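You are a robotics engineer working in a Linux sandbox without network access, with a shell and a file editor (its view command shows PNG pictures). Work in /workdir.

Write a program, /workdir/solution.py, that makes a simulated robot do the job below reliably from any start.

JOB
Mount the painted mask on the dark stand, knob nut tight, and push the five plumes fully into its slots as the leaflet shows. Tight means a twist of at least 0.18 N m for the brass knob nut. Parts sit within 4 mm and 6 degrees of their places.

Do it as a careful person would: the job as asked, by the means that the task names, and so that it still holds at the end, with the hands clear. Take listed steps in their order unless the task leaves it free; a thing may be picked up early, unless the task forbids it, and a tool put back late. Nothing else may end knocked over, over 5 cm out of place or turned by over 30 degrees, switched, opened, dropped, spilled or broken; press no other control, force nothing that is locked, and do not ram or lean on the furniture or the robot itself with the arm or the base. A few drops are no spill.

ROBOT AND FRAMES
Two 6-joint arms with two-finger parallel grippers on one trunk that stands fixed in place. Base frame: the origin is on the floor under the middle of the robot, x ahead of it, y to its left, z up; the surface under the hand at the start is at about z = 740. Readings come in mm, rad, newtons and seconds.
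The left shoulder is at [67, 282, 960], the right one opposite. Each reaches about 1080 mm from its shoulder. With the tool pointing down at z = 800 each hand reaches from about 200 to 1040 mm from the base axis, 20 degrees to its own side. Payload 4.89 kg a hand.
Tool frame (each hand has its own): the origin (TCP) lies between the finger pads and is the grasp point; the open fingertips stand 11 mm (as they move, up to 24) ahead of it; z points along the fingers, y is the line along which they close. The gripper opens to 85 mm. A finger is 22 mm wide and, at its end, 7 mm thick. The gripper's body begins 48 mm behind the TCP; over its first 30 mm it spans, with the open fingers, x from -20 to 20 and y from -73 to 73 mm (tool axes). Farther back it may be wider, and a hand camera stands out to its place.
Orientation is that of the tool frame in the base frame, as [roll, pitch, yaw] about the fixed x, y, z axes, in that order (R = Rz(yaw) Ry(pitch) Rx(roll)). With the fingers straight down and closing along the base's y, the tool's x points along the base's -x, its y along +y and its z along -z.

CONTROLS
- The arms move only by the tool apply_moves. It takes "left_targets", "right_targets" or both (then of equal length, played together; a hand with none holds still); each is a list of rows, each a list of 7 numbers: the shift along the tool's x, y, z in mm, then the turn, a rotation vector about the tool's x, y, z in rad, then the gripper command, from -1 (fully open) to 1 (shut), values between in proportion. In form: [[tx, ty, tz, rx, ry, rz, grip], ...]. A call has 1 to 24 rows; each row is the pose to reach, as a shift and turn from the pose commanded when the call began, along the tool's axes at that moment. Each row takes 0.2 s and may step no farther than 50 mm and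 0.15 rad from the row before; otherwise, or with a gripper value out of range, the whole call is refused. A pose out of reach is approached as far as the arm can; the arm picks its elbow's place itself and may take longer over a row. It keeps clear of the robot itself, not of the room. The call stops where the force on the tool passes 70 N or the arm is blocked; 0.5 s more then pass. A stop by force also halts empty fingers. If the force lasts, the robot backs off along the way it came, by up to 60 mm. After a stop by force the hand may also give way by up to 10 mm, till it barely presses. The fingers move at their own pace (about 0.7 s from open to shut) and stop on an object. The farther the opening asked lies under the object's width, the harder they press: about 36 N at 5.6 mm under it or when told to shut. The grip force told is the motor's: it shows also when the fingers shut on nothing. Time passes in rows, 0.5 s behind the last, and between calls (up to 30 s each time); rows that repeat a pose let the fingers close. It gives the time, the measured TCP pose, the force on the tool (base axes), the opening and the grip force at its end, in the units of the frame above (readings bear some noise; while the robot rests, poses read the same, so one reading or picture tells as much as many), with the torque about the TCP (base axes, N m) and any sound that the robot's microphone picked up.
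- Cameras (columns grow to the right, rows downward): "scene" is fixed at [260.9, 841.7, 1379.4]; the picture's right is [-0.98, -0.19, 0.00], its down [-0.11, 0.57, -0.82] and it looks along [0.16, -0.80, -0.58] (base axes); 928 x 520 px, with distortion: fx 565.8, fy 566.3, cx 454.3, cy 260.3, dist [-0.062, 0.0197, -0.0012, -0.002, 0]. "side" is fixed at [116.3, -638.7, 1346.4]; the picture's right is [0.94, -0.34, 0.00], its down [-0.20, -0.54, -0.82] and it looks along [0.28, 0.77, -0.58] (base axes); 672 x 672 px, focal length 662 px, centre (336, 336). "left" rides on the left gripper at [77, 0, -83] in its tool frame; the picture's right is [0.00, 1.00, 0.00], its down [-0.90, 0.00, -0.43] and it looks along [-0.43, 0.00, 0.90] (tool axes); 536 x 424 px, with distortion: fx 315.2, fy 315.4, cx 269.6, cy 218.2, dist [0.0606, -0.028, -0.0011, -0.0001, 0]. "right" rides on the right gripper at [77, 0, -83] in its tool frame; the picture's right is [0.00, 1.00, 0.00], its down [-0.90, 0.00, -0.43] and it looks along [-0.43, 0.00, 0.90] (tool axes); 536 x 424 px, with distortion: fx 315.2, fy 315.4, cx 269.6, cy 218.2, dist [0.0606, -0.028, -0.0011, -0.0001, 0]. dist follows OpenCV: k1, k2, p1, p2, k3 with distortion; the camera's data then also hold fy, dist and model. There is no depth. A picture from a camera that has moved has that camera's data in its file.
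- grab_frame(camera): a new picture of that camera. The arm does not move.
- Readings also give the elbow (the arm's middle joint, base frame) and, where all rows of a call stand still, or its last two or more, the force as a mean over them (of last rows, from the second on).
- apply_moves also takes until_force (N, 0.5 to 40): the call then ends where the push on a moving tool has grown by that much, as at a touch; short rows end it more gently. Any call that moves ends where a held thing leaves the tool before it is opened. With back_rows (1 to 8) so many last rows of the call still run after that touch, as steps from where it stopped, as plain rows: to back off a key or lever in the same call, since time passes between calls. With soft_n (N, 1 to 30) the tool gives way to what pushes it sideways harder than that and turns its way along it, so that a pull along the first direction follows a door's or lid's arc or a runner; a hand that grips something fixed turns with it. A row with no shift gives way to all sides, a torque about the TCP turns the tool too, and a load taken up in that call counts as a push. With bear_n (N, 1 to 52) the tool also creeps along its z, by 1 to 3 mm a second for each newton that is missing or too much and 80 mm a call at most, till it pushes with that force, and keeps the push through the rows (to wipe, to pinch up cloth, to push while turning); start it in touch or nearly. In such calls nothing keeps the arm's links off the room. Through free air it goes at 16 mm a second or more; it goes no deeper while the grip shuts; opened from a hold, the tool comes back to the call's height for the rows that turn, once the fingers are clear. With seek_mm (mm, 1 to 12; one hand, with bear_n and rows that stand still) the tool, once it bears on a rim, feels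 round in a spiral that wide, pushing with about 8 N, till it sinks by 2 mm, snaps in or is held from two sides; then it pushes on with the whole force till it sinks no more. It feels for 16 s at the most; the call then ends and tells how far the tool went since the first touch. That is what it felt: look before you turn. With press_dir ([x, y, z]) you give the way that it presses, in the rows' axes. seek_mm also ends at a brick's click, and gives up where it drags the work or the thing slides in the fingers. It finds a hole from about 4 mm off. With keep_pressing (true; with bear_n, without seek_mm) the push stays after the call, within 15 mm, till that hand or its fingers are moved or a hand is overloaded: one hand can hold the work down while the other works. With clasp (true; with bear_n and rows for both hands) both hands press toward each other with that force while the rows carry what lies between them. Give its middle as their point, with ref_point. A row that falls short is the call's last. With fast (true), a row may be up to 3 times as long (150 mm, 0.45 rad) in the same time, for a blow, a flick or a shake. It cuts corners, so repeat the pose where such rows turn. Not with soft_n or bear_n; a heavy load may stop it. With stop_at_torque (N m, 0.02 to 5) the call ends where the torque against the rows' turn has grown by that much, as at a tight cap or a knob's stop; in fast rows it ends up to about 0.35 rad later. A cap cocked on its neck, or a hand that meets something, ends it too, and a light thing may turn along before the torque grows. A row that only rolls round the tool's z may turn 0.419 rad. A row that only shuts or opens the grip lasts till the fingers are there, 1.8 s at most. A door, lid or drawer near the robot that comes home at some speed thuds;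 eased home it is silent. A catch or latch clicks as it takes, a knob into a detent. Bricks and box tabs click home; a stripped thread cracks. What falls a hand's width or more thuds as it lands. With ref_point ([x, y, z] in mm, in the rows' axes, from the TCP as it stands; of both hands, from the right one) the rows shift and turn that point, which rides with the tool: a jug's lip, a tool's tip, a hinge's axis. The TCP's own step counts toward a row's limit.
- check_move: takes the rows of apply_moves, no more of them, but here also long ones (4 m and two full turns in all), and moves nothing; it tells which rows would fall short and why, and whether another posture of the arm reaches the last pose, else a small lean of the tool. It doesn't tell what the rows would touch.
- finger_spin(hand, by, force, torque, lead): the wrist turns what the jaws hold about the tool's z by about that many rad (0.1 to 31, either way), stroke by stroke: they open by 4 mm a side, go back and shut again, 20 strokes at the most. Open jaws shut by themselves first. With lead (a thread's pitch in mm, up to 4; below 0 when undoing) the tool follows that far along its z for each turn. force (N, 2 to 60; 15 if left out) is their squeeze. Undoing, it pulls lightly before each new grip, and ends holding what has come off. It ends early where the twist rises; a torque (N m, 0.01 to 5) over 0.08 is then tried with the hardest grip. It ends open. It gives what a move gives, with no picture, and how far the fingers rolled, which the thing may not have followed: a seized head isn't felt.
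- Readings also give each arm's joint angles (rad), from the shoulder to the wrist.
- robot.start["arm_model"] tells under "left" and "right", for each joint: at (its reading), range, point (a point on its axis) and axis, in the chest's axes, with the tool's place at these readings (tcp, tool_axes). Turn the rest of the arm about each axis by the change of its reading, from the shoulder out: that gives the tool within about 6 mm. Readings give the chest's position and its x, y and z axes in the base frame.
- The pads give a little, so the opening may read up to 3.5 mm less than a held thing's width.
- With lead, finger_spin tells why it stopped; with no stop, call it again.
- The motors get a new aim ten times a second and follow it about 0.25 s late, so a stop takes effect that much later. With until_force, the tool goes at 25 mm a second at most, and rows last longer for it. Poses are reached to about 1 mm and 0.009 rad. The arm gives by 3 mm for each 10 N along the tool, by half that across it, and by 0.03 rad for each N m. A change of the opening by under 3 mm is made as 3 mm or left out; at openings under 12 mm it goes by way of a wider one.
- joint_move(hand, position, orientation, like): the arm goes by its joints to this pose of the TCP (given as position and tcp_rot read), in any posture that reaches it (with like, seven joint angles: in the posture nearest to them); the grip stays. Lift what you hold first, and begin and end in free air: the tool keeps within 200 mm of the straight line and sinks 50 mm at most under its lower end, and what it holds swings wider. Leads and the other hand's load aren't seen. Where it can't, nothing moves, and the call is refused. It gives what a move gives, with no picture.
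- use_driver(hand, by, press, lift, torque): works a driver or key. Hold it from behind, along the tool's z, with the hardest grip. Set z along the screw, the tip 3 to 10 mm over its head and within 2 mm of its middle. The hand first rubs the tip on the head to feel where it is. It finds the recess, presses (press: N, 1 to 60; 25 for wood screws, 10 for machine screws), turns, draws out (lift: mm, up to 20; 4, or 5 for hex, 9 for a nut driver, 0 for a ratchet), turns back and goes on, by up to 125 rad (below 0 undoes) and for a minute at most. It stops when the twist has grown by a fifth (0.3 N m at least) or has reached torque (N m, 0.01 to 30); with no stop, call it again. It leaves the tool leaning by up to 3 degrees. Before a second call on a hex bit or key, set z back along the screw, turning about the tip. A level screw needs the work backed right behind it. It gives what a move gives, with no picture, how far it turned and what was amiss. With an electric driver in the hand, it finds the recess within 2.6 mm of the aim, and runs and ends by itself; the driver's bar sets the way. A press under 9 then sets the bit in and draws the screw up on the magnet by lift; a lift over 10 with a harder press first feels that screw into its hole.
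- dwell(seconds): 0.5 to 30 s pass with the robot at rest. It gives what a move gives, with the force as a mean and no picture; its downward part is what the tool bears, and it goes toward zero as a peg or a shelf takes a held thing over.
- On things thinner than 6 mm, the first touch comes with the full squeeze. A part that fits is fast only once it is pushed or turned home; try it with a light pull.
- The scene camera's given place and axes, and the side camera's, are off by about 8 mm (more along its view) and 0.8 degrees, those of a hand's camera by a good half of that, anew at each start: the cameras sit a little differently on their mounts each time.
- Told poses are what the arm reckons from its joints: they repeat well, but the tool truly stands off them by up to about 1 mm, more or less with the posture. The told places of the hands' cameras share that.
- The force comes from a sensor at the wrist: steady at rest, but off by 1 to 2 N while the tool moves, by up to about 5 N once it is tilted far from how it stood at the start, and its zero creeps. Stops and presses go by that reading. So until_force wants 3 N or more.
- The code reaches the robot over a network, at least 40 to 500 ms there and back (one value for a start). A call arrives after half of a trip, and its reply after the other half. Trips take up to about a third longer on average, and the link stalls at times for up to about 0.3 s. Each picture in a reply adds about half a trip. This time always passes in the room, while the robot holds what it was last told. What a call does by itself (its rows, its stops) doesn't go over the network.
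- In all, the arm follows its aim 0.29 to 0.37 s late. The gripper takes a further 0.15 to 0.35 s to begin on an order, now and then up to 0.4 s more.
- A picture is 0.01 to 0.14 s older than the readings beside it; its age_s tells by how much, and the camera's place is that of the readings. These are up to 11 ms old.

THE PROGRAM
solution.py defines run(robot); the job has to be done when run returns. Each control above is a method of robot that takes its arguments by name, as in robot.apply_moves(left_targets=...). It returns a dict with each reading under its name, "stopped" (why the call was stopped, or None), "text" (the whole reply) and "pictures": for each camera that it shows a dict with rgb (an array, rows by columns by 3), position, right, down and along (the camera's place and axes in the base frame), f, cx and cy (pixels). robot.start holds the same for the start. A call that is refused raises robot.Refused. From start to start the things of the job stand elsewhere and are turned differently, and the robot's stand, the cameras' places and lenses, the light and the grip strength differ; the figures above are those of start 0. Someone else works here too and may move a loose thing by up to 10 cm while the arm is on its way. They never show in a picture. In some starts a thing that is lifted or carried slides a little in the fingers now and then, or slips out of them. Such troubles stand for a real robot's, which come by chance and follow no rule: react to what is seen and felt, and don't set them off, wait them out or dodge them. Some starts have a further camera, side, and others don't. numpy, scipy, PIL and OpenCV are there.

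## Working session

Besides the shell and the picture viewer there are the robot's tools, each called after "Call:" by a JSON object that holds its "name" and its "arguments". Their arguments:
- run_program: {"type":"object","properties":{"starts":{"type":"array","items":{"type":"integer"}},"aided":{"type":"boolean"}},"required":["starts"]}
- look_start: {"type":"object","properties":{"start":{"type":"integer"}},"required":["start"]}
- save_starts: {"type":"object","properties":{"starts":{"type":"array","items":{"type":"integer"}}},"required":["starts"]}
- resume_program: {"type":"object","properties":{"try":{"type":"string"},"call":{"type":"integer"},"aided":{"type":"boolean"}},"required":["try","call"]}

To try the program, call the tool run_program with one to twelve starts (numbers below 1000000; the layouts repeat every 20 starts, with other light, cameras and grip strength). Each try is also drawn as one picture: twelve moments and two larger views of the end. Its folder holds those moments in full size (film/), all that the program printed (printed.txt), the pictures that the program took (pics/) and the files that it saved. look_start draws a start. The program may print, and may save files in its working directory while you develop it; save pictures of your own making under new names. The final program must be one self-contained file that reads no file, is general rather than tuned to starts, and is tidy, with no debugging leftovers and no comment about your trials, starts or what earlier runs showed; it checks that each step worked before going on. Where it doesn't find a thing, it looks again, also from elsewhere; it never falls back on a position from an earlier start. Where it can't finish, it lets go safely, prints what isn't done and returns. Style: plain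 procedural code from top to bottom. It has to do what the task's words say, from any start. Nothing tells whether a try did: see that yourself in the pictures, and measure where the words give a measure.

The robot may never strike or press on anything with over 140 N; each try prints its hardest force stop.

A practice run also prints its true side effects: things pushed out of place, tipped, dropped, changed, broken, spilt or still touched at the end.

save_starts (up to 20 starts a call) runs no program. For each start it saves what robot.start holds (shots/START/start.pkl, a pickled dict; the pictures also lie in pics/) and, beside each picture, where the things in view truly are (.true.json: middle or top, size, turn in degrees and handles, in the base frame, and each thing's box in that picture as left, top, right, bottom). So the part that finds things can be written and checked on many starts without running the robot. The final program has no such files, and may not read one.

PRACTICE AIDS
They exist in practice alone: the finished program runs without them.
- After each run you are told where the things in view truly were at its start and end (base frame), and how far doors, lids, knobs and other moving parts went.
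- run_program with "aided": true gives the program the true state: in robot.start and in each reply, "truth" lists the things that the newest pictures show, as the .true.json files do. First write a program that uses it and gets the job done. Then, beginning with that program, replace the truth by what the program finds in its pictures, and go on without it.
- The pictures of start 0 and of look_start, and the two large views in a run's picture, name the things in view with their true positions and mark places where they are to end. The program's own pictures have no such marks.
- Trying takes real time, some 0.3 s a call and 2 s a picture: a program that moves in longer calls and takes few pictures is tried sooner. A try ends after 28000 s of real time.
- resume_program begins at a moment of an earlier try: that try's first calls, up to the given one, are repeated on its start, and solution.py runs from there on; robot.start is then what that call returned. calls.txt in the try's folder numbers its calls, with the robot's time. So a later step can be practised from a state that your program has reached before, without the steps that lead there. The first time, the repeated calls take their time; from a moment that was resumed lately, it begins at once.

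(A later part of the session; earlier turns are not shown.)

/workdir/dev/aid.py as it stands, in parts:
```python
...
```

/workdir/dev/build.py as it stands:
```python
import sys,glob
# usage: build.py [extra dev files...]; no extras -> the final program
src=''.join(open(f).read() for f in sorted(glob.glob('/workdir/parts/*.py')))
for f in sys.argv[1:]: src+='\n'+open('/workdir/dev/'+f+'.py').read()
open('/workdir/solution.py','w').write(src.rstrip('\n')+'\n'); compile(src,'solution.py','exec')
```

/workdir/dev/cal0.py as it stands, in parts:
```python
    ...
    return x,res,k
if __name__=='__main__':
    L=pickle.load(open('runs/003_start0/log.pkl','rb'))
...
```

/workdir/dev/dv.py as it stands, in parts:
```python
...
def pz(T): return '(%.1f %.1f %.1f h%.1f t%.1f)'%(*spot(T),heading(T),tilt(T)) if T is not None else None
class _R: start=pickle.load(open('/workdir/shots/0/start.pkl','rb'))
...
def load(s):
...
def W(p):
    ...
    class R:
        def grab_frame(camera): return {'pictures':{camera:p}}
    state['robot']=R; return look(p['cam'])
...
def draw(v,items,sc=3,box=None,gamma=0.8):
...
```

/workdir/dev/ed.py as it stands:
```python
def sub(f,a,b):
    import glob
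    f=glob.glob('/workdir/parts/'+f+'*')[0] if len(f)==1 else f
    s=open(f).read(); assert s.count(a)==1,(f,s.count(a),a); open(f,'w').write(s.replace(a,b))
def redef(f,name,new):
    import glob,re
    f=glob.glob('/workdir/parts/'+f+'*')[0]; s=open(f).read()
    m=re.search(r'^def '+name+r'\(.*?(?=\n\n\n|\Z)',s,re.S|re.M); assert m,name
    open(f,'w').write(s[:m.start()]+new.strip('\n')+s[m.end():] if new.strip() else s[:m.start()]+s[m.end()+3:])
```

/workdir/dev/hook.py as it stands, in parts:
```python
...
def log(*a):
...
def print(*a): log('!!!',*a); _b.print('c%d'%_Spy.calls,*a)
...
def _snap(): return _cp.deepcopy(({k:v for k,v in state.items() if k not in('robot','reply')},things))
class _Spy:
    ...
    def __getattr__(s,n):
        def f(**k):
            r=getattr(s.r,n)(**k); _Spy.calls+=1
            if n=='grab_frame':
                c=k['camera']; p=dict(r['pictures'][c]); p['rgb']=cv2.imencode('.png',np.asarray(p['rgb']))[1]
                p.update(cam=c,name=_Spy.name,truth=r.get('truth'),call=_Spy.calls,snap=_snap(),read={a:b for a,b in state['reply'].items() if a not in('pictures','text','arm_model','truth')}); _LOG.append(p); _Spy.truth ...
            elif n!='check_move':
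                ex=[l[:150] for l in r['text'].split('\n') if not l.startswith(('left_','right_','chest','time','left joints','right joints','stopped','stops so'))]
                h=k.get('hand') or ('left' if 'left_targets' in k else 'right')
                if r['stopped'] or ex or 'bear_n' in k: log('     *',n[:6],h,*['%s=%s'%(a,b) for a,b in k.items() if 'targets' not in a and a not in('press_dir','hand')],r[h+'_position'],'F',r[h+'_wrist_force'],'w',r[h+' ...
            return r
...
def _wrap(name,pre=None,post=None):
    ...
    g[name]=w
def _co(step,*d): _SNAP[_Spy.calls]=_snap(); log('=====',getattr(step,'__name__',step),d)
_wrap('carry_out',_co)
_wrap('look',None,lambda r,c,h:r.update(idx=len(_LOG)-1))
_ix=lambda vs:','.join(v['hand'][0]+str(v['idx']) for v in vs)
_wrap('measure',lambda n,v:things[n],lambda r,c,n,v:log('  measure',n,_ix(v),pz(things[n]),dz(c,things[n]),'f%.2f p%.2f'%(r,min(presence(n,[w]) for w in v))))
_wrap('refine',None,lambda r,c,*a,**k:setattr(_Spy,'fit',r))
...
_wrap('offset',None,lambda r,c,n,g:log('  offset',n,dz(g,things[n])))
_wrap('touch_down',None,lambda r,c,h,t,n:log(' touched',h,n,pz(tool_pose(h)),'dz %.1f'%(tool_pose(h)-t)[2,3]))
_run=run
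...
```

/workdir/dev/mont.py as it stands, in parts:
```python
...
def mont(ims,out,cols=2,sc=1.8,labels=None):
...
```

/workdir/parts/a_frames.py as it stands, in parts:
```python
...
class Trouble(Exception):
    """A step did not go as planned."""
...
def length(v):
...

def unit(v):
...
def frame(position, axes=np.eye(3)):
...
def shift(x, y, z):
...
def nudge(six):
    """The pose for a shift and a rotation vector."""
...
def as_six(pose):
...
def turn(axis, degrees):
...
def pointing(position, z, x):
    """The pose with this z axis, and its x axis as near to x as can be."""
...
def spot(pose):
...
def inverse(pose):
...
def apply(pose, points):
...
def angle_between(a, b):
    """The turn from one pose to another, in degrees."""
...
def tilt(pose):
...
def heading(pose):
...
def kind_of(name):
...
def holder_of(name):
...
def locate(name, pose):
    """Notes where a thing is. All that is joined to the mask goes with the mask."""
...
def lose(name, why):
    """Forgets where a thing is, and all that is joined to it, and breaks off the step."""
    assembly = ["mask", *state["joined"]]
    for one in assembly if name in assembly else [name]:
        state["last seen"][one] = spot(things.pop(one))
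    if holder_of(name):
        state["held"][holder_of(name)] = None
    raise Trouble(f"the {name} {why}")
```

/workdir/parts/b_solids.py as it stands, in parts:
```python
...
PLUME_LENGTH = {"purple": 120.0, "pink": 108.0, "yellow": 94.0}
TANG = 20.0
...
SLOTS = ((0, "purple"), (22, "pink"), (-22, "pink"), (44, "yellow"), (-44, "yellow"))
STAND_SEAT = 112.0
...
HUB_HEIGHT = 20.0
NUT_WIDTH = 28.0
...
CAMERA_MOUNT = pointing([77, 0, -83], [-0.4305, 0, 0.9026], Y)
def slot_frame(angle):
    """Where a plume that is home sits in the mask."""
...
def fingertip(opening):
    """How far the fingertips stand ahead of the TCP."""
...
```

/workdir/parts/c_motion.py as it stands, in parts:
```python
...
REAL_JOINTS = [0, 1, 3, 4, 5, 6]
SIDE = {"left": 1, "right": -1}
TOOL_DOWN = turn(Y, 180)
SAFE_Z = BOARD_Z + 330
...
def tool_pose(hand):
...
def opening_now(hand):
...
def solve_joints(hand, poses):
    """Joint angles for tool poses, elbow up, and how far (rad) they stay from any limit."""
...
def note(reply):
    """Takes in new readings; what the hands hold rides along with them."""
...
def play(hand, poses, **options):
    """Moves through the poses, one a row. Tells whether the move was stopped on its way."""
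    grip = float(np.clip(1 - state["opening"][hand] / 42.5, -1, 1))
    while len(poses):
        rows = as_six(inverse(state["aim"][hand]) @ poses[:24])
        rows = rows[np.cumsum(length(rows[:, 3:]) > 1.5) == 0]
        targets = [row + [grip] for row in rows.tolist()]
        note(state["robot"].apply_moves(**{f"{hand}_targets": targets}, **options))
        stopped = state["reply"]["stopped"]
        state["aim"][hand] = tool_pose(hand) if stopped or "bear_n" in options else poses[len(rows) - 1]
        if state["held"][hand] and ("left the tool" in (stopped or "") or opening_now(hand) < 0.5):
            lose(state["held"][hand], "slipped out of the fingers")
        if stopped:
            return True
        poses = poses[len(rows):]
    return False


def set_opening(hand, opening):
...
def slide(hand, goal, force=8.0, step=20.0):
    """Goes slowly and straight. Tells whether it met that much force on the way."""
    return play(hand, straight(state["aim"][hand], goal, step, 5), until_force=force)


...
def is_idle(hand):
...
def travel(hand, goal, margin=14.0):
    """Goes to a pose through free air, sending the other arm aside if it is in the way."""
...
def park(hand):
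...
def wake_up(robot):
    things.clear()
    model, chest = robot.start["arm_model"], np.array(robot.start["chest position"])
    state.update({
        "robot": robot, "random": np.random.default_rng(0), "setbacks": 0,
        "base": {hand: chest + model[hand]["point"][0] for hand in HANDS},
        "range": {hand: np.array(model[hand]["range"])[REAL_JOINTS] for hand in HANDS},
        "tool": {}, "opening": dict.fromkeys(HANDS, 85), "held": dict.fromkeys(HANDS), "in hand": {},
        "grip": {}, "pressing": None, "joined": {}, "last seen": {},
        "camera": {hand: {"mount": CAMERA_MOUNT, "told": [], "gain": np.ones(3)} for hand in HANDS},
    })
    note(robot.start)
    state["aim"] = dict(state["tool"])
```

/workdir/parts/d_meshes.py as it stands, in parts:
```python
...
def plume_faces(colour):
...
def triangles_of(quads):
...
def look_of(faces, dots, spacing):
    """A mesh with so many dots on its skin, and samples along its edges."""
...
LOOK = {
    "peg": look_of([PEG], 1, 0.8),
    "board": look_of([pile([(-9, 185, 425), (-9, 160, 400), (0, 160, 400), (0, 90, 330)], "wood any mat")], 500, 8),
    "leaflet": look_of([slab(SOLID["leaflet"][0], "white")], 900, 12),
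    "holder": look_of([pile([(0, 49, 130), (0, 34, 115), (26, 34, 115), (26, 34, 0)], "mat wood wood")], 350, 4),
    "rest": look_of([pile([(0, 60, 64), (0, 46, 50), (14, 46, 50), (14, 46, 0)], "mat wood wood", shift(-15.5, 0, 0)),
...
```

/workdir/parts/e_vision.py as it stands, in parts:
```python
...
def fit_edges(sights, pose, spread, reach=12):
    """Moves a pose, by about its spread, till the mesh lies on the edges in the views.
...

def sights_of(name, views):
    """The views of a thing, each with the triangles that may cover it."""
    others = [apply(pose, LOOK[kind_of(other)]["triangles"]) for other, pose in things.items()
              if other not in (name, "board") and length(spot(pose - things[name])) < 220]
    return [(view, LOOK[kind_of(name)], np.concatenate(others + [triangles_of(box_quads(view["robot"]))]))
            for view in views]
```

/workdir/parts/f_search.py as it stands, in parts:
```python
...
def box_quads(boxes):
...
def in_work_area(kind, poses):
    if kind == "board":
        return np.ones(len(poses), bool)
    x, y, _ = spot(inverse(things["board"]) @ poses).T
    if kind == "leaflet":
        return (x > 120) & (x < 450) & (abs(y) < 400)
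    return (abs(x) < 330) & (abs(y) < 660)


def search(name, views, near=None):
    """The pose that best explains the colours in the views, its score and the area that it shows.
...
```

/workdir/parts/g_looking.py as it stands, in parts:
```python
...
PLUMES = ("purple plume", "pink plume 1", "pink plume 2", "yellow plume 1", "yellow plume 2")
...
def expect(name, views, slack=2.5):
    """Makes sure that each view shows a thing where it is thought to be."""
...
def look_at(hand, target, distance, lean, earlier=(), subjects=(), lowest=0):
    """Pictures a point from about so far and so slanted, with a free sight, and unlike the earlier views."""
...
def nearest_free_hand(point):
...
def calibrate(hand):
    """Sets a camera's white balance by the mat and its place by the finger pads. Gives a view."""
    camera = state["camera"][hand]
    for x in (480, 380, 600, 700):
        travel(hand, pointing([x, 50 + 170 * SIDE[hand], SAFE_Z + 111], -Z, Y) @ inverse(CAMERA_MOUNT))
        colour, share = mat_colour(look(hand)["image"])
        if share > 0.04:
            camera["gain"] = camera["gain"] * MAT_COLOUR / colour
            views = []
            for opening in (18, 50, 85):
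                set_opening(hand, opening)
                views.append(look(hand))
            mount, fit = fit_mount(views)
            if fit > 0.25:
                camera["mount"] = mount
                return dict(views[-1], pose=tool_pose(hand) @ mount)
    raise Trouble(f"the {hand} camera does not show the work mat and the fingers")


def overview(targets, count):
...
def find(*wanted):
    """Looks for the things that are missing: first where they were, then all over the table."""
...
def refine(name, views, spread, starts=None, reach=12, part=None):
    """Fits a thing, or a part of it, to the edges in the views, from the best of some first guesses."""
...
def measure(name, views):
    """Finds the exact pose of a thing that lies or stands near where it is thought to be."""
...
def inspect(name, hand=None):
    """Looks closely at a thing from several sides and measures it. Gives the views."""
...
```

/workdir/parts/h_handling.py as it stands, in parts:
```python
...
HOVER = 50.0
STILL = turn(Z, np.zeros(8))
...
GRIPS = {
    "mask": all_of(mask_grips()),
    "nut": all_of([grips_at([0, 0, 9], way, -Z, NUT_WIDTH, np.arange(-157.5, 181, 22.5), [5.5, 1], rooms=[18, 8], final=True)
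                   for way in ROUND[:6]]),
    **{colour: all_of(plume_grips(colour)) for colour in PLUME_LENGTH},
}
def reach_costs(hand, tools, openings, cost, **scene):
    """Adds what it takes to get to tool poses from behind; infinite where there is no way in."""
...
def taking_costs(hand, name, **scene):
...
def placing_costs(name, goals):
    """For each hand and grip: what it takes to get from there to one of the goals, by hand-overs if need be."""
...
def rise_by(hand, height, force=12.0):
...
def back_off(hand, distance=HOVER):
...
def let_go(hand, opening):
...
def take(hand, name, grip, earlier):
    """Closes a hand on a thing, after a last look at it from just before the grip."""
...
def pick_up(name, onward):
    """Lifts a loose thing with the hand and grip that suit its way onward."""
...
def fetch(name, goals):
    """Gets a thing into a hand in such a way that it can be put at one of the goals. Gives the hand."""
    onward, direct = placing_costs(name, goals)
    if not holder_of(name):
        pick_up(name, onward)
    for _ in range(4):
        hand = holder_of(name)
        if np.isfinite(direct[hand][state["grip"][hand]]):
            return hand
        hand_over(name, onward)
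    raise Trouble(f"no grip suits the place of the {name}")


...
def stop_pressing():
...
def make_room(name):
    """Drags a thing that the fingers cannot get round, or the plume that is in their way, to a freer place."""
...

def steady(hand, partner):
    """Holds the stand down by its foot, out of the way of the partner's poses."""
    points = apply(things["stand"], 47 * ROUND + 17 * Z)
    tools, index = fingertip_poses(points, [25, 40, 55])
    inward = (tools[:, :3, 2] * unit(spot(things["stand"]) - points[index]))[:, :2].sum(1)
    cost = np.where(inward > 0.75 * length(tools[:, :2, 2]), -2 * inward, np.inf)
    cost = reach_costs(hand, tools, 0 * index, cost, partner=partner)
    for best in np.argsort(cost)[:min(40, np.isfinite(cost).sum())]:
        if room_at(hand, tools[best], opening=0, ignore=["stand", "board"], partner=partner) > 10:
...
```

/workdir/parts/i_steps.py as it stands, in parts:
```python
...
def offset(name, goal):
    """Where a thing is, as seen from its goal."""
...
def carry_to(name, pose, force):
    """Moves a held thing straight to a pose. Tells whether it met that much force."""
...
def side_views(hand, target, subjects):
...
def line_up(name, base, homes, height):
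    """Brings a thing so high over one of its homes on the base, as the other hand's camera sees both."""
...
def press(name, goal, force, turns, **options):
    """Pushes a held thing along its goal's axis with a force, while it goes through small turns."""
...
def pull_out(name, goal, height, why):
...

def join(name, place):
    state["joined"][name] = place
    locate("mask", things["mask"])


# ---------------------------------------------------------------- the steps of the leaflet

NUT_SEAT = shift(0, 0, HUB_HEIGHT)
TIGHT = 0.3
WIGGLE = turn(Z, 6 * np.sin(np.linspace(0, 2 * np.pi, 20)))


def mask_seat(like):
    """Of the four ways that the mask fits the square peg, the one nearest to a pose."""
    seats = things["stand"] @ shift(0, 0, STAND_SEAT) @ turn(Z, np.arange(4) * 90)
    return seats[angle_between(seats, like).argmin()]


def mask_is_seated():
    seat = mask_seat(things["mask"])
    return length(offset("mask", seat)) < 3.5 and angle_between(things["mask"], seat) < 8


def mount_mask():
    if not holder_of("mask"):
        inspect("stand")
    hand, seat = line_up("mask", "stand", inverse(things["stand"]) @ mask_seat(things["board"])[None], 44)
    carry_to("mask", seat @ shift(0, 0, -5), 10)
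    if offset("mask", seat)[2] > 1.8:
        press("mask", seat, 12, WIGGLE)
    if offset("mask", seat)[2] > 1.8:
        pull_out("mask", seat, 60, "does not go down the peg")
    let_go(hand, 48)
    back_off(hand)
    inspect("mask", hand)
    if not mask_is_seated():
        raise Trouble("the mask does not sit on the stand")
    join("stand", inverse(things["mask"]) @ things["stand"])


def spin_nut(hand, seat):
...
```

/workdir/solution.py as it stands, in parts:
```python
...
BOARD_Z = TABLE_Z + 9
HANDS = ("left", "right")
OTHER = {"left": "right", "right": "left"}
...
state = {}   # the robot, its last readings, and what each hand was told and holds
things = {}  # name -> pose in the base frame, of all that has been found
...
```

View /workdir/start0/pics/000_scene.png

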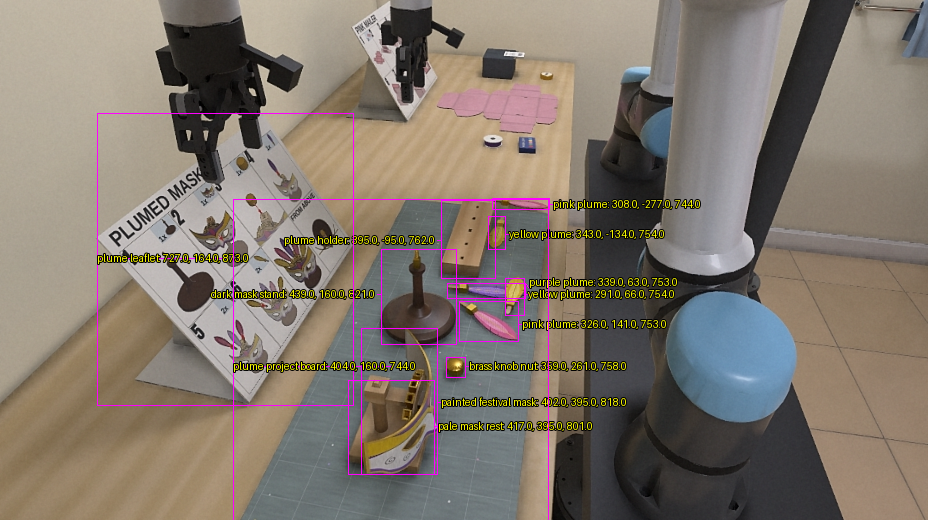

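```bash
cd /workdir && export OMP_NUM_THREADS=1 OPENBLAS_NUM_THREADS=1 && cat > dev/t26.py <<'E'
from dv import *
L=load('011_12'); n='purple plume'
def dz(A,B): return '[%.1f %.1f %.1f r %.1f %.1f %.1f]'%tuple(as_six(inverse(A)@B)*[1,1,1,57.3,57.3,57.3])
vs=[W(L[i]) for i in (49,50)]
print([ (v['hand'],pz(v['tools']['right'])) for v in vs])
g=GRIPS['purple']; 
W(L[48]); H0=state['in hand']['right'].copy(); W(L[50]); P0=tool_pose('right')@H0
sights=sights_of(n,vs); res=[]
c=shift(0,0,6)
for pitch in (-20,0,20):
  for roll in (-40,-20,0,20,40):
    S=P0@c@turn(X,pitch)@turn(Z,roll)@inverse(c)
    P,f=fit_edges(sights,S,[3,3,3,.1,.1,.2],20); res.append((f,P)); print(pitch,roll,'%.2f'%f,dz(P0,P))
P=max(res,key=lambda r:r[0])[1]
v48=W(L[48]); P48=tool_pose('right')@H0
mont([draw(v48,[(n,P48,(0,0,255))],1.4)]+[draw(v,[(n,P0,(0,0,255)),(n,P,(0,255,0))],1.4) for v in vs],'dev/v.png',2,1)
E
python3 dev/t26.py
```

```text
[('right', '(593.8 -125.7 886.6 h48.9 t119.6)'), ('left', '(593.8 -125.5 886.7 h48.9 t119.6)')]
-20 -40 0.24 [1.3 -6.9 -2.4 r -7.1 -2.5 -38.4]
-20 -20 0.19 [-0.4 -0.0 3.6 r -17.1 -5.3 -17.9]
-20 0 0.24 [-0.9 0.9 2.8 r -10.9 -2.2 -0.5]
-20 20 0.29 [-1.0 -7.5 -3.2 r -1.5 0.6 25.3]
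-20 40 0.25 [-2.2 -6.2 -0.9 r -11.6 5.4 41.0]
0 -40 0.31 [0.0 -0.9 -0.7 r 6.0 1.9 -25.8]
0 -20 0.33 [-0.2 2.3 2.2 r 12.0 1.9 -15.2]
0 0 0.34 [-0.2 0.8 1.5 r 11.2 -1.2 9.7]
0 20 0.35 [-0.3 -0.9 -0.3 r 6.8 -1.4 18.7]
0 40 0.34 [-0.1 0.5 1.3 r 10.0 -1.6 14.1]
20 -40 0.28 [0.1 4.4 2.4 r 20.7 12.0 -40.4]
20 -20 0.33 [-0.2 2.4 2.3 r 12.2 1.9 -15.2]
20 0 0.34 [-0.1 0.6 1.4 r 10.4 -1.4 12.4]
20 20 0.35 [-0.2 -0.2 0.3 r 7.7 -1.5 18.3]
20 40 0.24 [-0.2 3.1 1.5 r 19.3 -11.7 37.9]
```

View /workdir/dev/v.png

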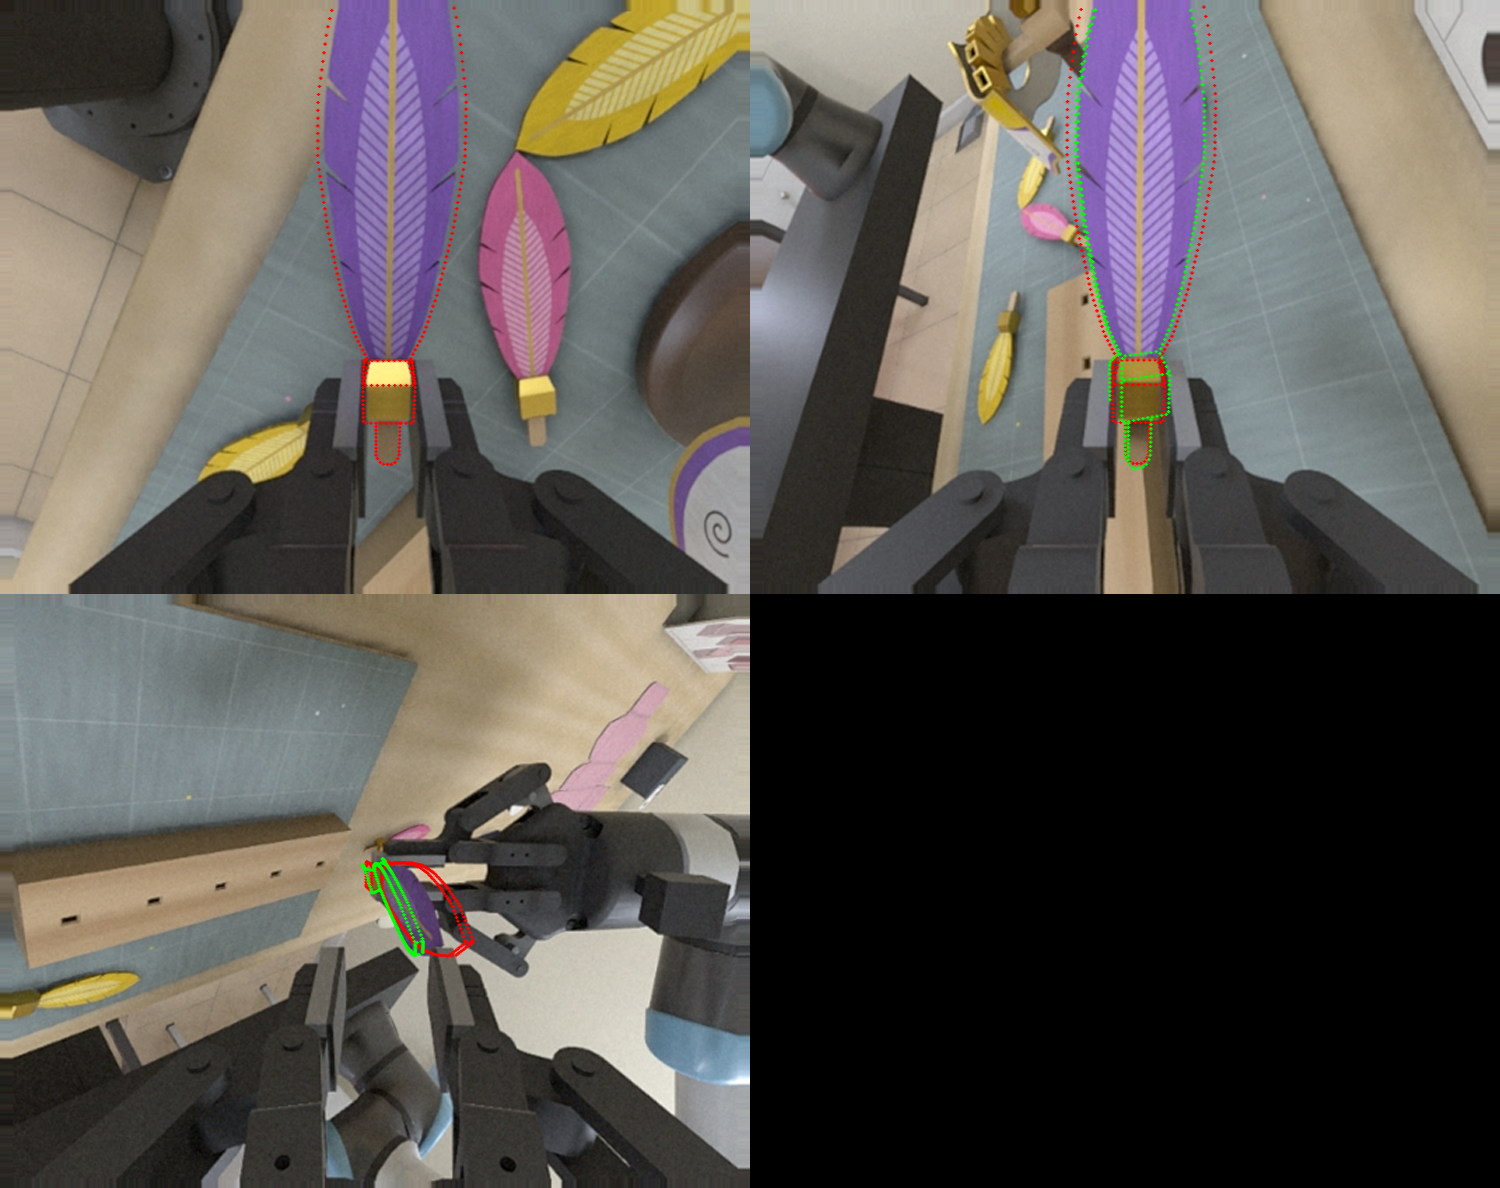

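```bash
cd /workdir && export OMP_NUM_THREADS=1 OPENBLAS_NUM_THREADS=1 && cat > dev/t26.py <<'E'
from dv import *
L=load('011_12'); n='purple plume'
def dz(A,B): return '[%.1f %.1f %.1f r %.1f %.1f %.1f]'%tuple(as_six(inverse(A)@B)*[1,1,1,57.3,57.3,57.3])
ims=[]
for first,idx in ((48,(48,)),(48,(49,50)),(72,(73,74))):
    W(L[first]); H0=state['in hand']['right'].copy(); vs=[W(L[i]) for i in idx]; P0=tool_pose('right')@H0
    print('width',[L[i]['read']['right_width'] for i in idx])
    res=[]
    for sc in (1,.95,.9,.85,.8):
        lk=look_of([(q*[sc,1,1],p) for q,p in plume_faces('purple')],320,1.5)
        sights=[(v,lk,c) for v,_,c in sights_of(n,vs)]
        P,f=fit_edges(sights,P0,[1,3,3,.1,.02,.02],20); res.append((f,P,lk)); print(idx,sc,'%.2f'%f,dz(P0,P))
    f,P,lk=max(res,key=lambda r:r[0])
    if len(idx)>1: ims+=[draw(v,[(lk,P,(0,255,0))],2.5,(spot(P@shift(0,0,30)),(130,100))) for v in vs]
mont(ims,'dev/v.png',2,1)
E
python3 dev/t26.py
```

```text
width [12.8]
(48,) 1 0.42 [0.2 2.6 2.2 r 9.6 -0.4 0.2]
(48,) 0.95 0.52 [-0.0 -1.3 -0.3 r 2.4 -0.1 0.2]
(48,) 0.9 0.57 [0.0 -1.5 -0.6 r -1.5 0.0 -0.0]
(48,) 0.85 0.51 [-0.0 -2.7 -0.7 r -6.4 0.2 -0.3]
(48,) 0.8 0.40 [0.1 1.2 -0.7 r -7.4 0.1 -0.1]
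width [12.8, 12.8]
(49, 50) 1 0.34 [-0.3 1.9 2.2 r 13.5 -0.1 0.8]
(49, 50) 0.95 0.40 [0.0 1.7 1.3 r 9.4 -0.0 -1.3]
(49, 50) 0.9 0.50 [-0.1 1.3 0.4 r 5.4 0.0 0.6]
(49, 50) 0.85 0.36 [-0.2 -1.4 -0.3 r -1.4 0.3 -0.4]
(49, 50) 0.8 0.29 [-0.0 2.5 3.3 r -5.1 0.3 0.2]
width [12.8, 12.8]
(73, 74) 1 0.43 [0.1 -0.7 -3.4 r 0.4 0.4 -0.2]
(73, 74) 0.95 0.46 [0.3 -0.6 -3.2 r 0.5 0.4 0.1]
(73, 74) 0.9 0.48 [0.3 -0.6 -3.3 r 0.5 0.0 -0.0]
(73, 74) 0.85 0.48 [0.2 -0.7 -3.3 r 0.5 -0.2 -0.1]
(73, 74) 0.8 0.44 [0.4 -0.6 -3.3 r 0.5 -0.5 -0.3]
```

View /workdir/dev/v.png

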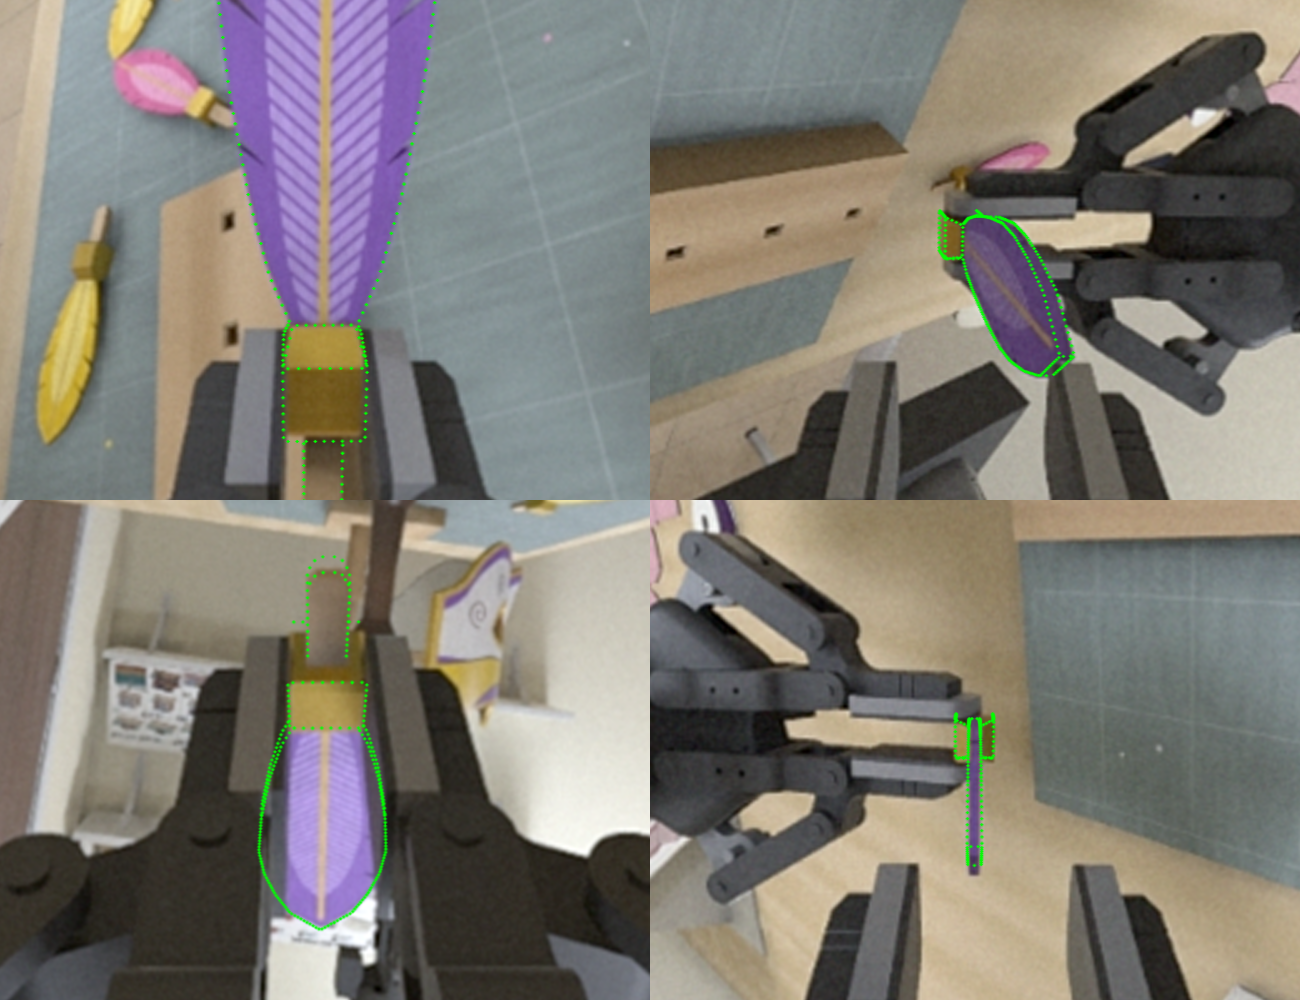

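```bash
cd /workdir && grep -rh "left the tool\|slip\|heard" runs/*/printed.txt runs/*/out.txt runs/*/calls.txt 2>/dev/null | cut -c1-260 | sort | uniq -c | sort -rn | head -12; sed -n 138,146p runs/011_start12/calls.txt | cut -c1-300; python3 - <<'E'
import pickle
L=pickle.load(open('/workdir/runs/011_start12/log.pkl','rb'))
print(sorted(set(k for p in L for k in p['read'])))
print(pickle.load(open('/workdir/dev/fine_3.pkl','rb')).keys())
E
```

```text
      1 spin p [438.2, 159.9, 905.6] F [-0.2, 0.1, 0.3] T [-0.01, -0.01, 0.01] w 0.0 gf 29.4 | the grip shut on nothing | ['heard: thud', 'fingers rolled: 4.538', 'strokes: 2', 'stopped: the grip shut on nothing']
      1 nut p [342.0, 193.2, 970.8] F [0.2, 0.2, -0.6] T [-0.01, 0.03, 0.0] w 0.0 gf 24.8 | stopped in row 5 (left hand): the held thing left the tool; the commanded pose is now the measured one | ['stopped in row 5 (left hand): the held thing left the tool; the comma
      1 grip p [373.2, 240.9, 963.3] F [1.2, 1.4, -1.5] T [-0.3, 0.0, -0.11] w 18.4 gf 0.0 | None | ['heard: thud, thud', 'stops so far: 14, the hardest at 112 N']
      1 go left [433.  395.4 900. ] err [ 0.  -0.4  0.1] 0.0064 stopped in row 7 (left hand): the held thing left the tool; the commanded pose is now the measured one [] t 64.7
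      1 go left [342. 193. 980.] err [ 0.   0.2 -9.2] 0.007 stopped in row 5 (left hand): the held thing left the tool; the commanded pose is now the measured one [] t 36.0
      1  689 c226      * apply_ right [654.8, -151.5, 864.4] F [0.3, 0.3, 0.6] w 28.0  ['heard: thud']
      1  469 c142      * finger left by=30 force=15 torque=0.3 lead=1 [533.3, 169.8, 915.8] F [0.2, 1.2, -0.9] w 42.4 it turns too hard, or the strokes slip, at about 0.29 N m ['fingers rolled: 2.356', 'strokes: 4']
      1  404 c141      * finger left by=30 force=15 torque=0.3 lead=1 [533.8, 168.7, 915.7] F [0.4, 0.3, -0.5] w 42.4 it turns too hard, or the strokes slip, at about 0.27 N m ['fingers rolled: 6.912', 'strokes: 7']
138 272.4 s apply_moves
139 338.6 s finger_spin
140 403.7 s finger_spin
141 469.4 s finger_spin
142 498.6 s finger_spin
143 528.7 s finger_spin
144 530.4 s apply_moves
145 533.2 s apply_moves
146 534.6 s apply_moves
['chest axes', 'chest position', "left joints allow a turn about the tool's z of", 'left_elbow', 'left_gripper_force', 'left_joint angles', 'left_mean force', 'left_position', 'left_tcp_rot', 'left_width', 'left_wrist_force', 'left_wrist_torque', "right joints allow a turn about the tool's z of", 'right_elbow', 'right_gripper_force', 'right_joint angles', 'right_mean force', 'right_position', 'right_tcp_rot', 'right_width', 'right_wrist_force', 'right_wrist_torque', 'stopped', 'time']
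dict_keys(['board', 'leaflet', 'stand', 'holder', 'mask', 'rest', 'purple plume 1', 'pink plume 1', 'pink plume 2', 'yellow plume 1', 'yellow plume 2', 'nut'])
```

```bash
cd /workdir && cat > /tmp/e1.py <<'E'
exec(open('dev/ed.py').read())
redef('e','sights_of','''
def sights_of(name, views):
    """The views of a thing, each with its look and the triangles that may cover it."""
    look = LOOK[kind_of(name)]
    if holder_of(name) and kind_of(name) in PLUME_LENGTH:
        squashed = 1 - 0.1 * abs(state["in hand"][holder_of(name)][1, :3])
        look = dict(look, **{key: look[key] * squashed for key in ("triangles", "skin", "edges")})
    others = [apply(pose, LOOK[kind_of(other)]["triangles"]) for other, pose in things.items()
              if other not in (name, "board") and length(spot(pose - things[name])) < 220]
    return [(view, look, np.concatenate(others + [triangles_of(box_quads(view["robot"]))])) for view in views]
''')
sub('c','''        if state["held"][hand] and ("left the tool" in (stopped or "") or opening_now(hand) < 0.5):
            lose(state["held"][hand], "slipped out of the fingers")
''','''        for one, name in state["held"].items():
            if name and (f"({one} hand): the held thing left" in (stopped or "") or opening_now(one) < 0.5):
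                lose(name, "slipped out of the fingers")
''')
sub('f','(abs(y) < 660)','(abs(y) < 800)')
sub('g','''    views = []
    for target in targets:
''','''    views = []
    for hand in HANDS:
        if not is_idle(hand):
            park(hand)
    for target in targets:
''')
redef('h','pick_up','''
def grasp(name, onward):
    """Closes on a loose thing with the hand and grip that suit its way onward. Gives the hand."""
    for _ in range(4):
        views = inspect(name)
        costs = {hand: taking_costs(hand, name) + onward[hand] for hand in HANDS}
        hand = min(HANDS, key=lambda hand: costs[hand].min())
        if np.isfinite(costs[hand].min()):
            take(hand, name, costs[hand].argmin(), views if hand == views[0]["hand"] else [])
            return hand
        make_room(name)
    raise Trouble(f"the fingers find no room round the {name}")
''')
sub('h','''    if not holder_of(name):
        pick_up(name, onward)
''','''    if not holder_of(name) and rise_by(grasp(name, onward), 45):
        raise Trouble(f"the {name} is caught on something")
''')
sub('h','''def steady(hand, partner):
    """Holds the stand down by its foot, out of the way of the partner's poses."""''','''def steady(hand, partner, push):
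    """Holds the stand's foot down where a push would lift it, out of the way of the partner's poses."""''')
sub('h','''    inward = (tools[:, :3, 2] * unit(spot(things["stand"]) - points[index]))[:, :2].sum(1)
    cost = np.where(inward > 0.75 * length(tools[:, :2, 2]), -2 * inward, np.inf)
''','''    to_middle = unit(spot(things["stand"]) - points[index])[:, :2]
    inward = (tools[:, :2, 2] * to_middle).sum(1)
    cost = np.where(inward > 0.75 * length(tools[:, :2, 2]), -2 * inward - 2 * to_middle @ push[:2], np.inf)
''')
s=open('parts/i_steps.py').read()
s=s[:s.index('def join(')]+'''def join(name, place):
    state["joined"][name] = place
    locate("mask", things["mask"])


def nearest_to(name, poses):
    return poses[angle_between(poses, things[name]).argmin()]


def confirm(name, home, views):
    """Measures that a part sits at its home on the mask, and only then counts it as joined."""
    goal = things["mask"] @ home
    state["joined"].pop(name, None)
    if name == "nut":
        refine(name, views, [0.5, 0.5, 2.5, 0.02, 0.02, 0.001])
    else:
        refine(name, views, [1, 1, 3, 0.03, 0.03, 0.03], things[name] @ shift(0, 0, [0, 8, 16]))
    expect(name, views)
    if length(offset(name, goal)) > 2.5 or tilt(inverse(goal) @ things[name]) > 5:
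        raise Trouble(f"the {name} is not home")
    join(name, home)


def views_of_mask(hand, name):
    """Two views of a part on the mask, with the mask measured in them."""
    views = side_views(hand, spot(things[name] @ shift(0, 0, 5)), [name, "mask"])
    measure("mask", views)
    expect("mask", views)
    return views


# ---------------------------------------------------------------- the steps of the leaflet

NUT_SEAT = shift(0, 0, HUB_HEIGHT)
TIGHT = 0.3
WIGGLE = turn(Z, 6 * np.sin(np.linspace(0, 2 * np.pi, 20)))


def mask_seats():
    """The four ways that the mask fits the stand's square peg."""
    return things["stand"] @ shift(0, 0, STAND_SEAT) @ turn(Z, np.arange(4) * 90)


def mask_is_seated():
    seat = nearest_to("mask", mask_seats())
    return length(offset("mask", seat)) < 3.5 and tilt(things["mask"]) < 6


def mount_mask():
    if holder_of("mask") or length(spot(things["mask"] - mask_seats()[0])) > 12:
        if not holder_of("mask"):
            inspect("stand")
        lower_mask_on_peg()
    inspect("mask")
    if not mask_is_seated():
        rise_by(grasp("mask", dict.fromkeys(HANDS, 0)), 60)
        raise Trouble("the mask does not sit on the stand")
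    join("stand", inverse(things["mask"]) @ things["stand"])


def lower_mask_on_peg():
    home = inverse(things["stand"]) @ nearest_to("board", mask_seats())
    hand, seat = line_up("mask", "stand", home[None], 44)
    carry_to("mask", seat @ shift(0, 0, -5), 10)
    if offset("mask", seat)[2] > 1.8:
        press("mask", seat, 12, WIGGLE)
    if offset("mask", seat)[2] > 1.8:
        pull_out("mask", seat, 60, "does not go down the peg")
    let_go(hand, 48)
    back_off(hand)


def set_nut_on_stud():
    hand, seat = line_up("nut", "mask", NUT_SEAT @ turn(Z, np.arange(0, 360, 30)), 24)
    carry_to("nut", seat, 4)
    if offset("nut", seat)[2] > 9.5:
        press("nut", seat, 8, STILL, seek_mm=3)
    if offset("nut", seat)[2] > 9.5:
        pull_out("nut", seat, 30, "does not go onto the stud")
    let_go(hand, 46)
    back_off(hand)


def over_nut(height):
    """Tool poses along the stud, with the fingertips beside a nut that stands so high on it."""
    return (things["mask"] @ NUT_SEAT @ shift(0, 0, max(height, 2) + 2 + fingertip(NUT_WIDTH))
            @ TOOL_DOWN @ turn(Z, np.arange(0, 360, 30)))


def spin_nut(hand, height):
    """Turns the nut down its thread till it is tight. Tells whether it got so."""
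    for _ in range(7):
        if slide(hand, frame(spot(over_nut(height)[0]), state["aim"][hand][:3, :3])):
            return False
        note(state["robot"].finger_spin(hand=hand, by=30, force=15, torque=TIGHT, lead=1))
        state["opening"][hand], state["aim"][hand] = opening_now(hand), tool_pose(hand)
        why = state["reply"]["stopped"] or ""
        twist = re.search(r"about ([\\d.]+) N m", why)
        if "rose to the torque" in why or twist and float(twist[1]) > 0.8 * TIGHT:
            return True
        if "on nothing" in why:
            return False
        height -= state["reply"]["fingers rolled"] / (2 * np.pi)
    return False


def screw_nut_on():
    find("nut")
    if holder_of("nut") or length(offset("nut", things["mask"] @ NUT_SEAT)) > 15:
        set_nut_on_stud()
    views = views_of_mask(nearest_free_hand(spot(things["nut"])), "nut")
    refine("nut", views, [2, 2, 3, 0.05, 0.05, 0.001], things["mask"] @ NUT_SEAT @ shift(0, 0, [0, 5, 12]))
    expect("nut", views)
    height = offset("nut", things["mask"] @ NUT_SEAT)[2]
    if height > 9.5:
        rise_by(grasp("nut", dict.fromkeys(HANDS, 0)), 40)
        raise Trouble("the nut does not sit on the stud")
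    tools = over_nut(height)
    costs = {hand: reach_costs(hand, tools, np.full(len(tools), 46), 0) for hand in HANDS}
    hand = min(HANDS, key=lambda hand: costs[hand].min())
    travel(hand, tools[costs[hand].argmin()] @ shift(0, 0, -HOVER))
    set_opening(hand, 46)
    steady(OTHER[hand], [tool_pose(hand), *tools[::2]], -Z)
    tight = spin_nut(hand, height)
    set_opening(hand, 46)
    back_off(hand)
    stop_pressing()
    if not tight:
        raise Trouble("the nut does not get tight")
    things["nut"] = things["mask"] @ NUT_SEAT
    confirm("nut", NUT_SEAT, views_of_mask(hand, "nut"))


def push_plume_in(angle, colour):
    homes = slot_frame(angle) @ turn(Z, np.array([0, 180]))
    loose = [name for name in PLUMES if kind_of(name) == colour and name not in state["joined"]]
    find(*loose)
    started = [name for name in loose if length(offset(name, things["mask"] @ homes[0])) < TANG]
    name = min(started or loose, key=lambda name: (not holder_of(name), angle * things[name][1, 3]))
    if started and not holder_of(name):
        hand = grasp(name, placing_costs(name, things["mask"] @ homes)[1])
        home = nearest_to(name, things["mask"] @ homes)
    else:
        hand, home = line_up(name, "mask", homes, TANG + 12)
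    steady(OTHER[hand], [tool_pose(hand), home @ inverse(state["in hand"][hand])], -home[:3, 2])
    if not carry_to(name, home @ shift(0, 0, -7), 8):
        pull_out(name, home, 50, "missed its slot")
    if offset(name, home)[2] > TANG - 4:
        press(name, home, 12, STILL, seek_mm=3)
    for force in (18, 30, 44):
        if offset(name, home)[2] < TANG - 2:
            press(name, home, force, STILL)
        if offset(name, home)[2] < 1:
            break
    else:
        pull_out(name, home, 40, "does not go into its slot")
    let_go(hand, 26)
    back_off(hand, 75)
    stop_pressing()
    things[name] = home
    confirm(name, inverse(things["mask"]) @ home, views_of_mask(hand, name))


def check_whole():
    """Looks the finished mask over once more. A part that is not home counts as still to do."""
    middle = spot(things["mask"] @ shift(-30, 0, 40))
    hand, views = nearest_free_hand(middle), []
    for _ in range(3):
        views.append(look_at(hand, middle, 210, 55, views, ["mask", *state["joined"]]))
    measure("mask", views)
    expect("mask", views)
    for name in ("nut", *PLUMES):
        confirm(name, state["joined"][name], views)
    state["checked"] = True


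def still_to_do():
    """The steps that are not done yet, in the leaflet's order: each in words, and how to do it."""
    steps = [("mount the mask", "stand" in state["joined"], mount_mask),
             ("tighten the nut", "nut" in state["joined"], screw_nut_on)]
    for angle, colour in SLOTS:
        filled = any(length(spot(joint - slot_frame(angle))) < 1 for joint in state["joined"].values())
        steps.append((f"push a {colour} plume into the slot at {angle} degrees", filled, push_plume_in, angle, colour))
    steps.append(("check the whole", state["checked"], check_whole))
    return [(words, *how) for words, done, *how in steps if not done]


def succeeds(action, *details):
    try:
        action(*details)
        return True
    except (Trouble, state["robot"].Refused) as trouble:
        print(f"Trouble: {trouble}.")
        return False


def clear_hands(emptied):
    """Draws the idle hands away from the work; if they are to be emptied, the others too."""
    succeeds(stop_pressing)
    for hand in sorted(HANDS, key=is_idle, reverse=True):
        if emptied and state["held"][hand]:
            succeeds(set_down, hand)
        if is_idle(hand) and not succeeds(park, hand):
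            succeeds(rise_by, hand, 60)


def run(robot):
    wake_up(robot)
    for _ in range(45):
        if not still_to_do() or state["setbacks"] > 7:
            break
        if succeeds(find) and succeeds(*still_to_do()[0][1:]):
            state["setbacks"] = 0
        else:
            state["setbacks"] += 1
            clear_hands(emptied=state["setbacks"] % 3 == 0)
    for _ in range(2):
        clear_hands(emptied=True)
    for words, *_ in still_to_do():
        print(f"Not done: {words}.")
'''
open('parts/i_steps.py','w').write(s)
sub('c','"setbacks": 0,\n','"setbacks": 0, "checked": False,\n')
sub('dev/hook.py',"""def _co(step,*d): _SNAP[_Spy.calls]=_snap(); log('=====',getattr(step,'__name__',step),d)
_wrap('carry_out',_co)""","""def _co(step,*d):
    if step.__name__ in('mount_mask','screw_nut_on','push_plume_in','check_whole','set_down'): _SNAP[_Spy.calls]=_snap(); log('=====',step.__name__,d)
_wrap('succeeds',_co)
_wrap('make_room',lambda n:log(' make_room',n))
_wrap('confirm',None,lambda r,c,n,h,v:log('  confirm',n,_ix(v),'f%.2f'%_Spy.fit))""")
E
python3 /tmp/e1.py; sed -n 1,5p parts/i_steps.py; python3 - <<'E'
import sys; sys.path.insert(0,'/workdir/dev')
from dv import *
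print(spot(slot_frame(22)), spot(slot_frame(44)))
E
```

```text
# ---------------------------------------------------------------- putting a held thing in its place

def offset(name, goal):
    """Where a thing is, as seen from its goal."""
    return spot(inverse(goal) @ things[name])
[-47.   -19.67  28.18] [-47.   -36.47  17.27]
```

```bash
cd /workdir && export OMP_NUM_THREADS=1 OPENBLAS_NUM_THREADS=1 && cat > dev/fake.py <<'E'
# kinematic stand-in for the robot: tests the planning alone, with no pictures
from dv import *
import traceback, builtins
VERB='-v' in sys.argv
class Fake:
    class Refused(Exception): pass
    def __init__(s,lay):
        s.start=pickle.load(open(f'/workdir/shots/{lay}/start.pkl','rb')); s.r={k:v for k,v in s.start.items() if k!='pictures'}; s.t=0; s.n=0; s.want={}; s.w={h:85 for h in HANDS}
    def put(s,h,T):
        j,sp=solve_joints(h,T[None]); J=np.zeros(7); J[REAL_JOINTS]=j[0]
        if sp[0]<-.05: EV.append('REACH%.2f'%sp[0])
        s.r=dict(s.r); s.r.update({h+'_position':spot(T).tolist(),h+'_tcp_rot':Rotation.from_matrix(T[:3,:3]).as_euler('xyz').tolist(),h+'_joint angles':J})
    def apply_moves(s,**k):
        h='left' if 'left_targets' in k else 'right'; rows=np.array(k[h+'_targets']); s.n+=1
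        P=nudge(np.r_[np.zeros((1,6)),rows[:,:6]]); d=as_six(inverse(P[:-1])@P[1:])
        assert length(d[:,:3]).max()<=50 and length(d[:,3:]).max()<=.15 and len(rows)<=24
        s.t+=1+(max(.2*len(rows),length(d[:,:3]).sum()/25) if 'until_force' in k else .2*len(rows))
        T=state['aim'][h]@P[-1]; stop=None; fs=[f.name for f in traceback.extract_stack()]; f=k.get('until_force')
        if 'touch_down' in fs and f==4: T=shift(0,0,11)@T; stop='touch'
        if 'set_down' in fs and f==4: T=shift(0,0,20)@T; stop='touch'
        if fs[-4]=='carry_to' and fs[-5] in('lower_mask_on_peg','set_nut_on_stud','push_plume_in'):
            I=state['in hand'][h]; T=T@I@shift(0,0,{'l':5,'s':5.3,'p':7}[fs[-5][0]])@inverse(I); stop='touch'
        s.put(h,T); w=(1-rows[-1,6])*42.5
        if w>0: s.want.pop(h,None) if 'take' not in fs or 'let_go' in fs else None
        s.r[h+'_width']=w if w>0 else s.want.get(h,0); s.r['stopped']=stop; s.r['time']=s.t
        return s.r
    def finger_spin(s,hand,**k):
        s.t+=200; s.r=dict(s.r,stopped='rose to the torque'); s.r[hand+'_width']=42; return s.r
EV=[]
def print(*a): EV.append('!'+a[0]); VERB and builtins.print(*a)
def ev(x): EV.append(x); VERB and builtins.print('%4.0f cpu%3.0f'%(R.t,time.process_time()-T0),x)
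def look(hand): R.t+=1; return {'hand':hand,'pose':tool_pose(hand)@CAMERA_MOUNT}
presence=lambda *a,**k:1.; measure=lambda *a:.6; measure_load=lambda *a:None; refine=lambda *a,**k:.6
class TD(dict):
    def pop(s,n): TRUE[n]=s[n]; return dict.pop(s,n)
things=TD()
def find(*w):
    if 'board' not in things:
        for h in HANDS: travel(h,pointing([480,50+170*SIDE[h],SAFE_Z+111],-Z,Y)@inverse(CAMERA_MOUNT))
        things.update(TRUE); R.t+=40
    for n in w:
        if n not in things:
            overview([np.r_[state['last seen'][n][:2],BOARD_Z]],3)
            things[n]=frame(state['last seen'][n],TRUE[n][:3,:3])
_take=take
def take(h,n,g,e):
    G=GRIPS[kind_of(n)]; R.want[h]=G['width'][g]; giver=holder_of(n); _take(h,n,g,e); ev('%s%s:%s w%.0f c%.1f t%.0f'%('>' if giver else '',h[0].upper(),n[:2]+n[-1],G['width'][g],G['cost'][g],180-tilt(tool_pose(h))))
_td=touch_down
def touch_down(h,t,n): _td(h,t,n); d=spot(t@shift(0,0,24)-things['stand']); ev('DRAG %s t%.0f'%(n,180-tilt(t)) if n!='stand' else 'st%s%.0f/%.0f'%(h[0].upper(),np.degrees(np.arctan2(d[1],d[0])),180-tilt(t)))
def setup(lay,seed=0):
    global TRUE
    TRUE={k.replace('purple plume 1','purple plume'):v for k,v in pickle.load(open(f'/workdir/dev/fine_{lay}.pkl','rb')).items()}
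if __name__=='__main__':
  for lay in eval(sys.argv[1]):
    setup(lay); R=Fake(lay); EV.clear(); T0=time.process_time()
    try: run(R)
    except Exception: EV.append(traceback.format_exc()[-700:])
    builtins.print('L%d yaw%.0f t%.0f n%d cpu%.0f'%(lay,(heading(TRUE['stand'])+45)%90-45,R.t,R.n,time.process_time()-T0),'|'.join(EV),flush=True)
E
python3 dev/build.py hook; timeout 550 python3 dev/fake.py "[12]" -v
```

```text
L12 yaw7 t4 n2 cpu0 eeds(*still_to_do()[0][1:]):
       ~~~~~~~~^^^^^^
  File "/workdir/parts/i_steps.py", line 248, in succeeds
    action(*details)
    ~~~~~~^^^^^^^^^^
  File "/workdir/parts/g_looking.py", line 127, in find
    names, views = ["board"], [calibrate(hand) for hand in HANDS]
                               ~~~~~~~~~^^^^^^
  File "/workdir/parts/g_looking.py", line 92, in calibrate
    colour, share = mat_colour(look(hand)["image"])
                               ~~~~^^^^^^
  File "/workdir/parts/g_looking.py", line 14, in look
    picture = state["robot"].grab_frame(camera=hand)["pictures"][hand]
              ^^^^^^^^^^^^^^^^^^^^^^^^^
AttributeError: 'Fake' object has no attribute 'grab_frame'
```

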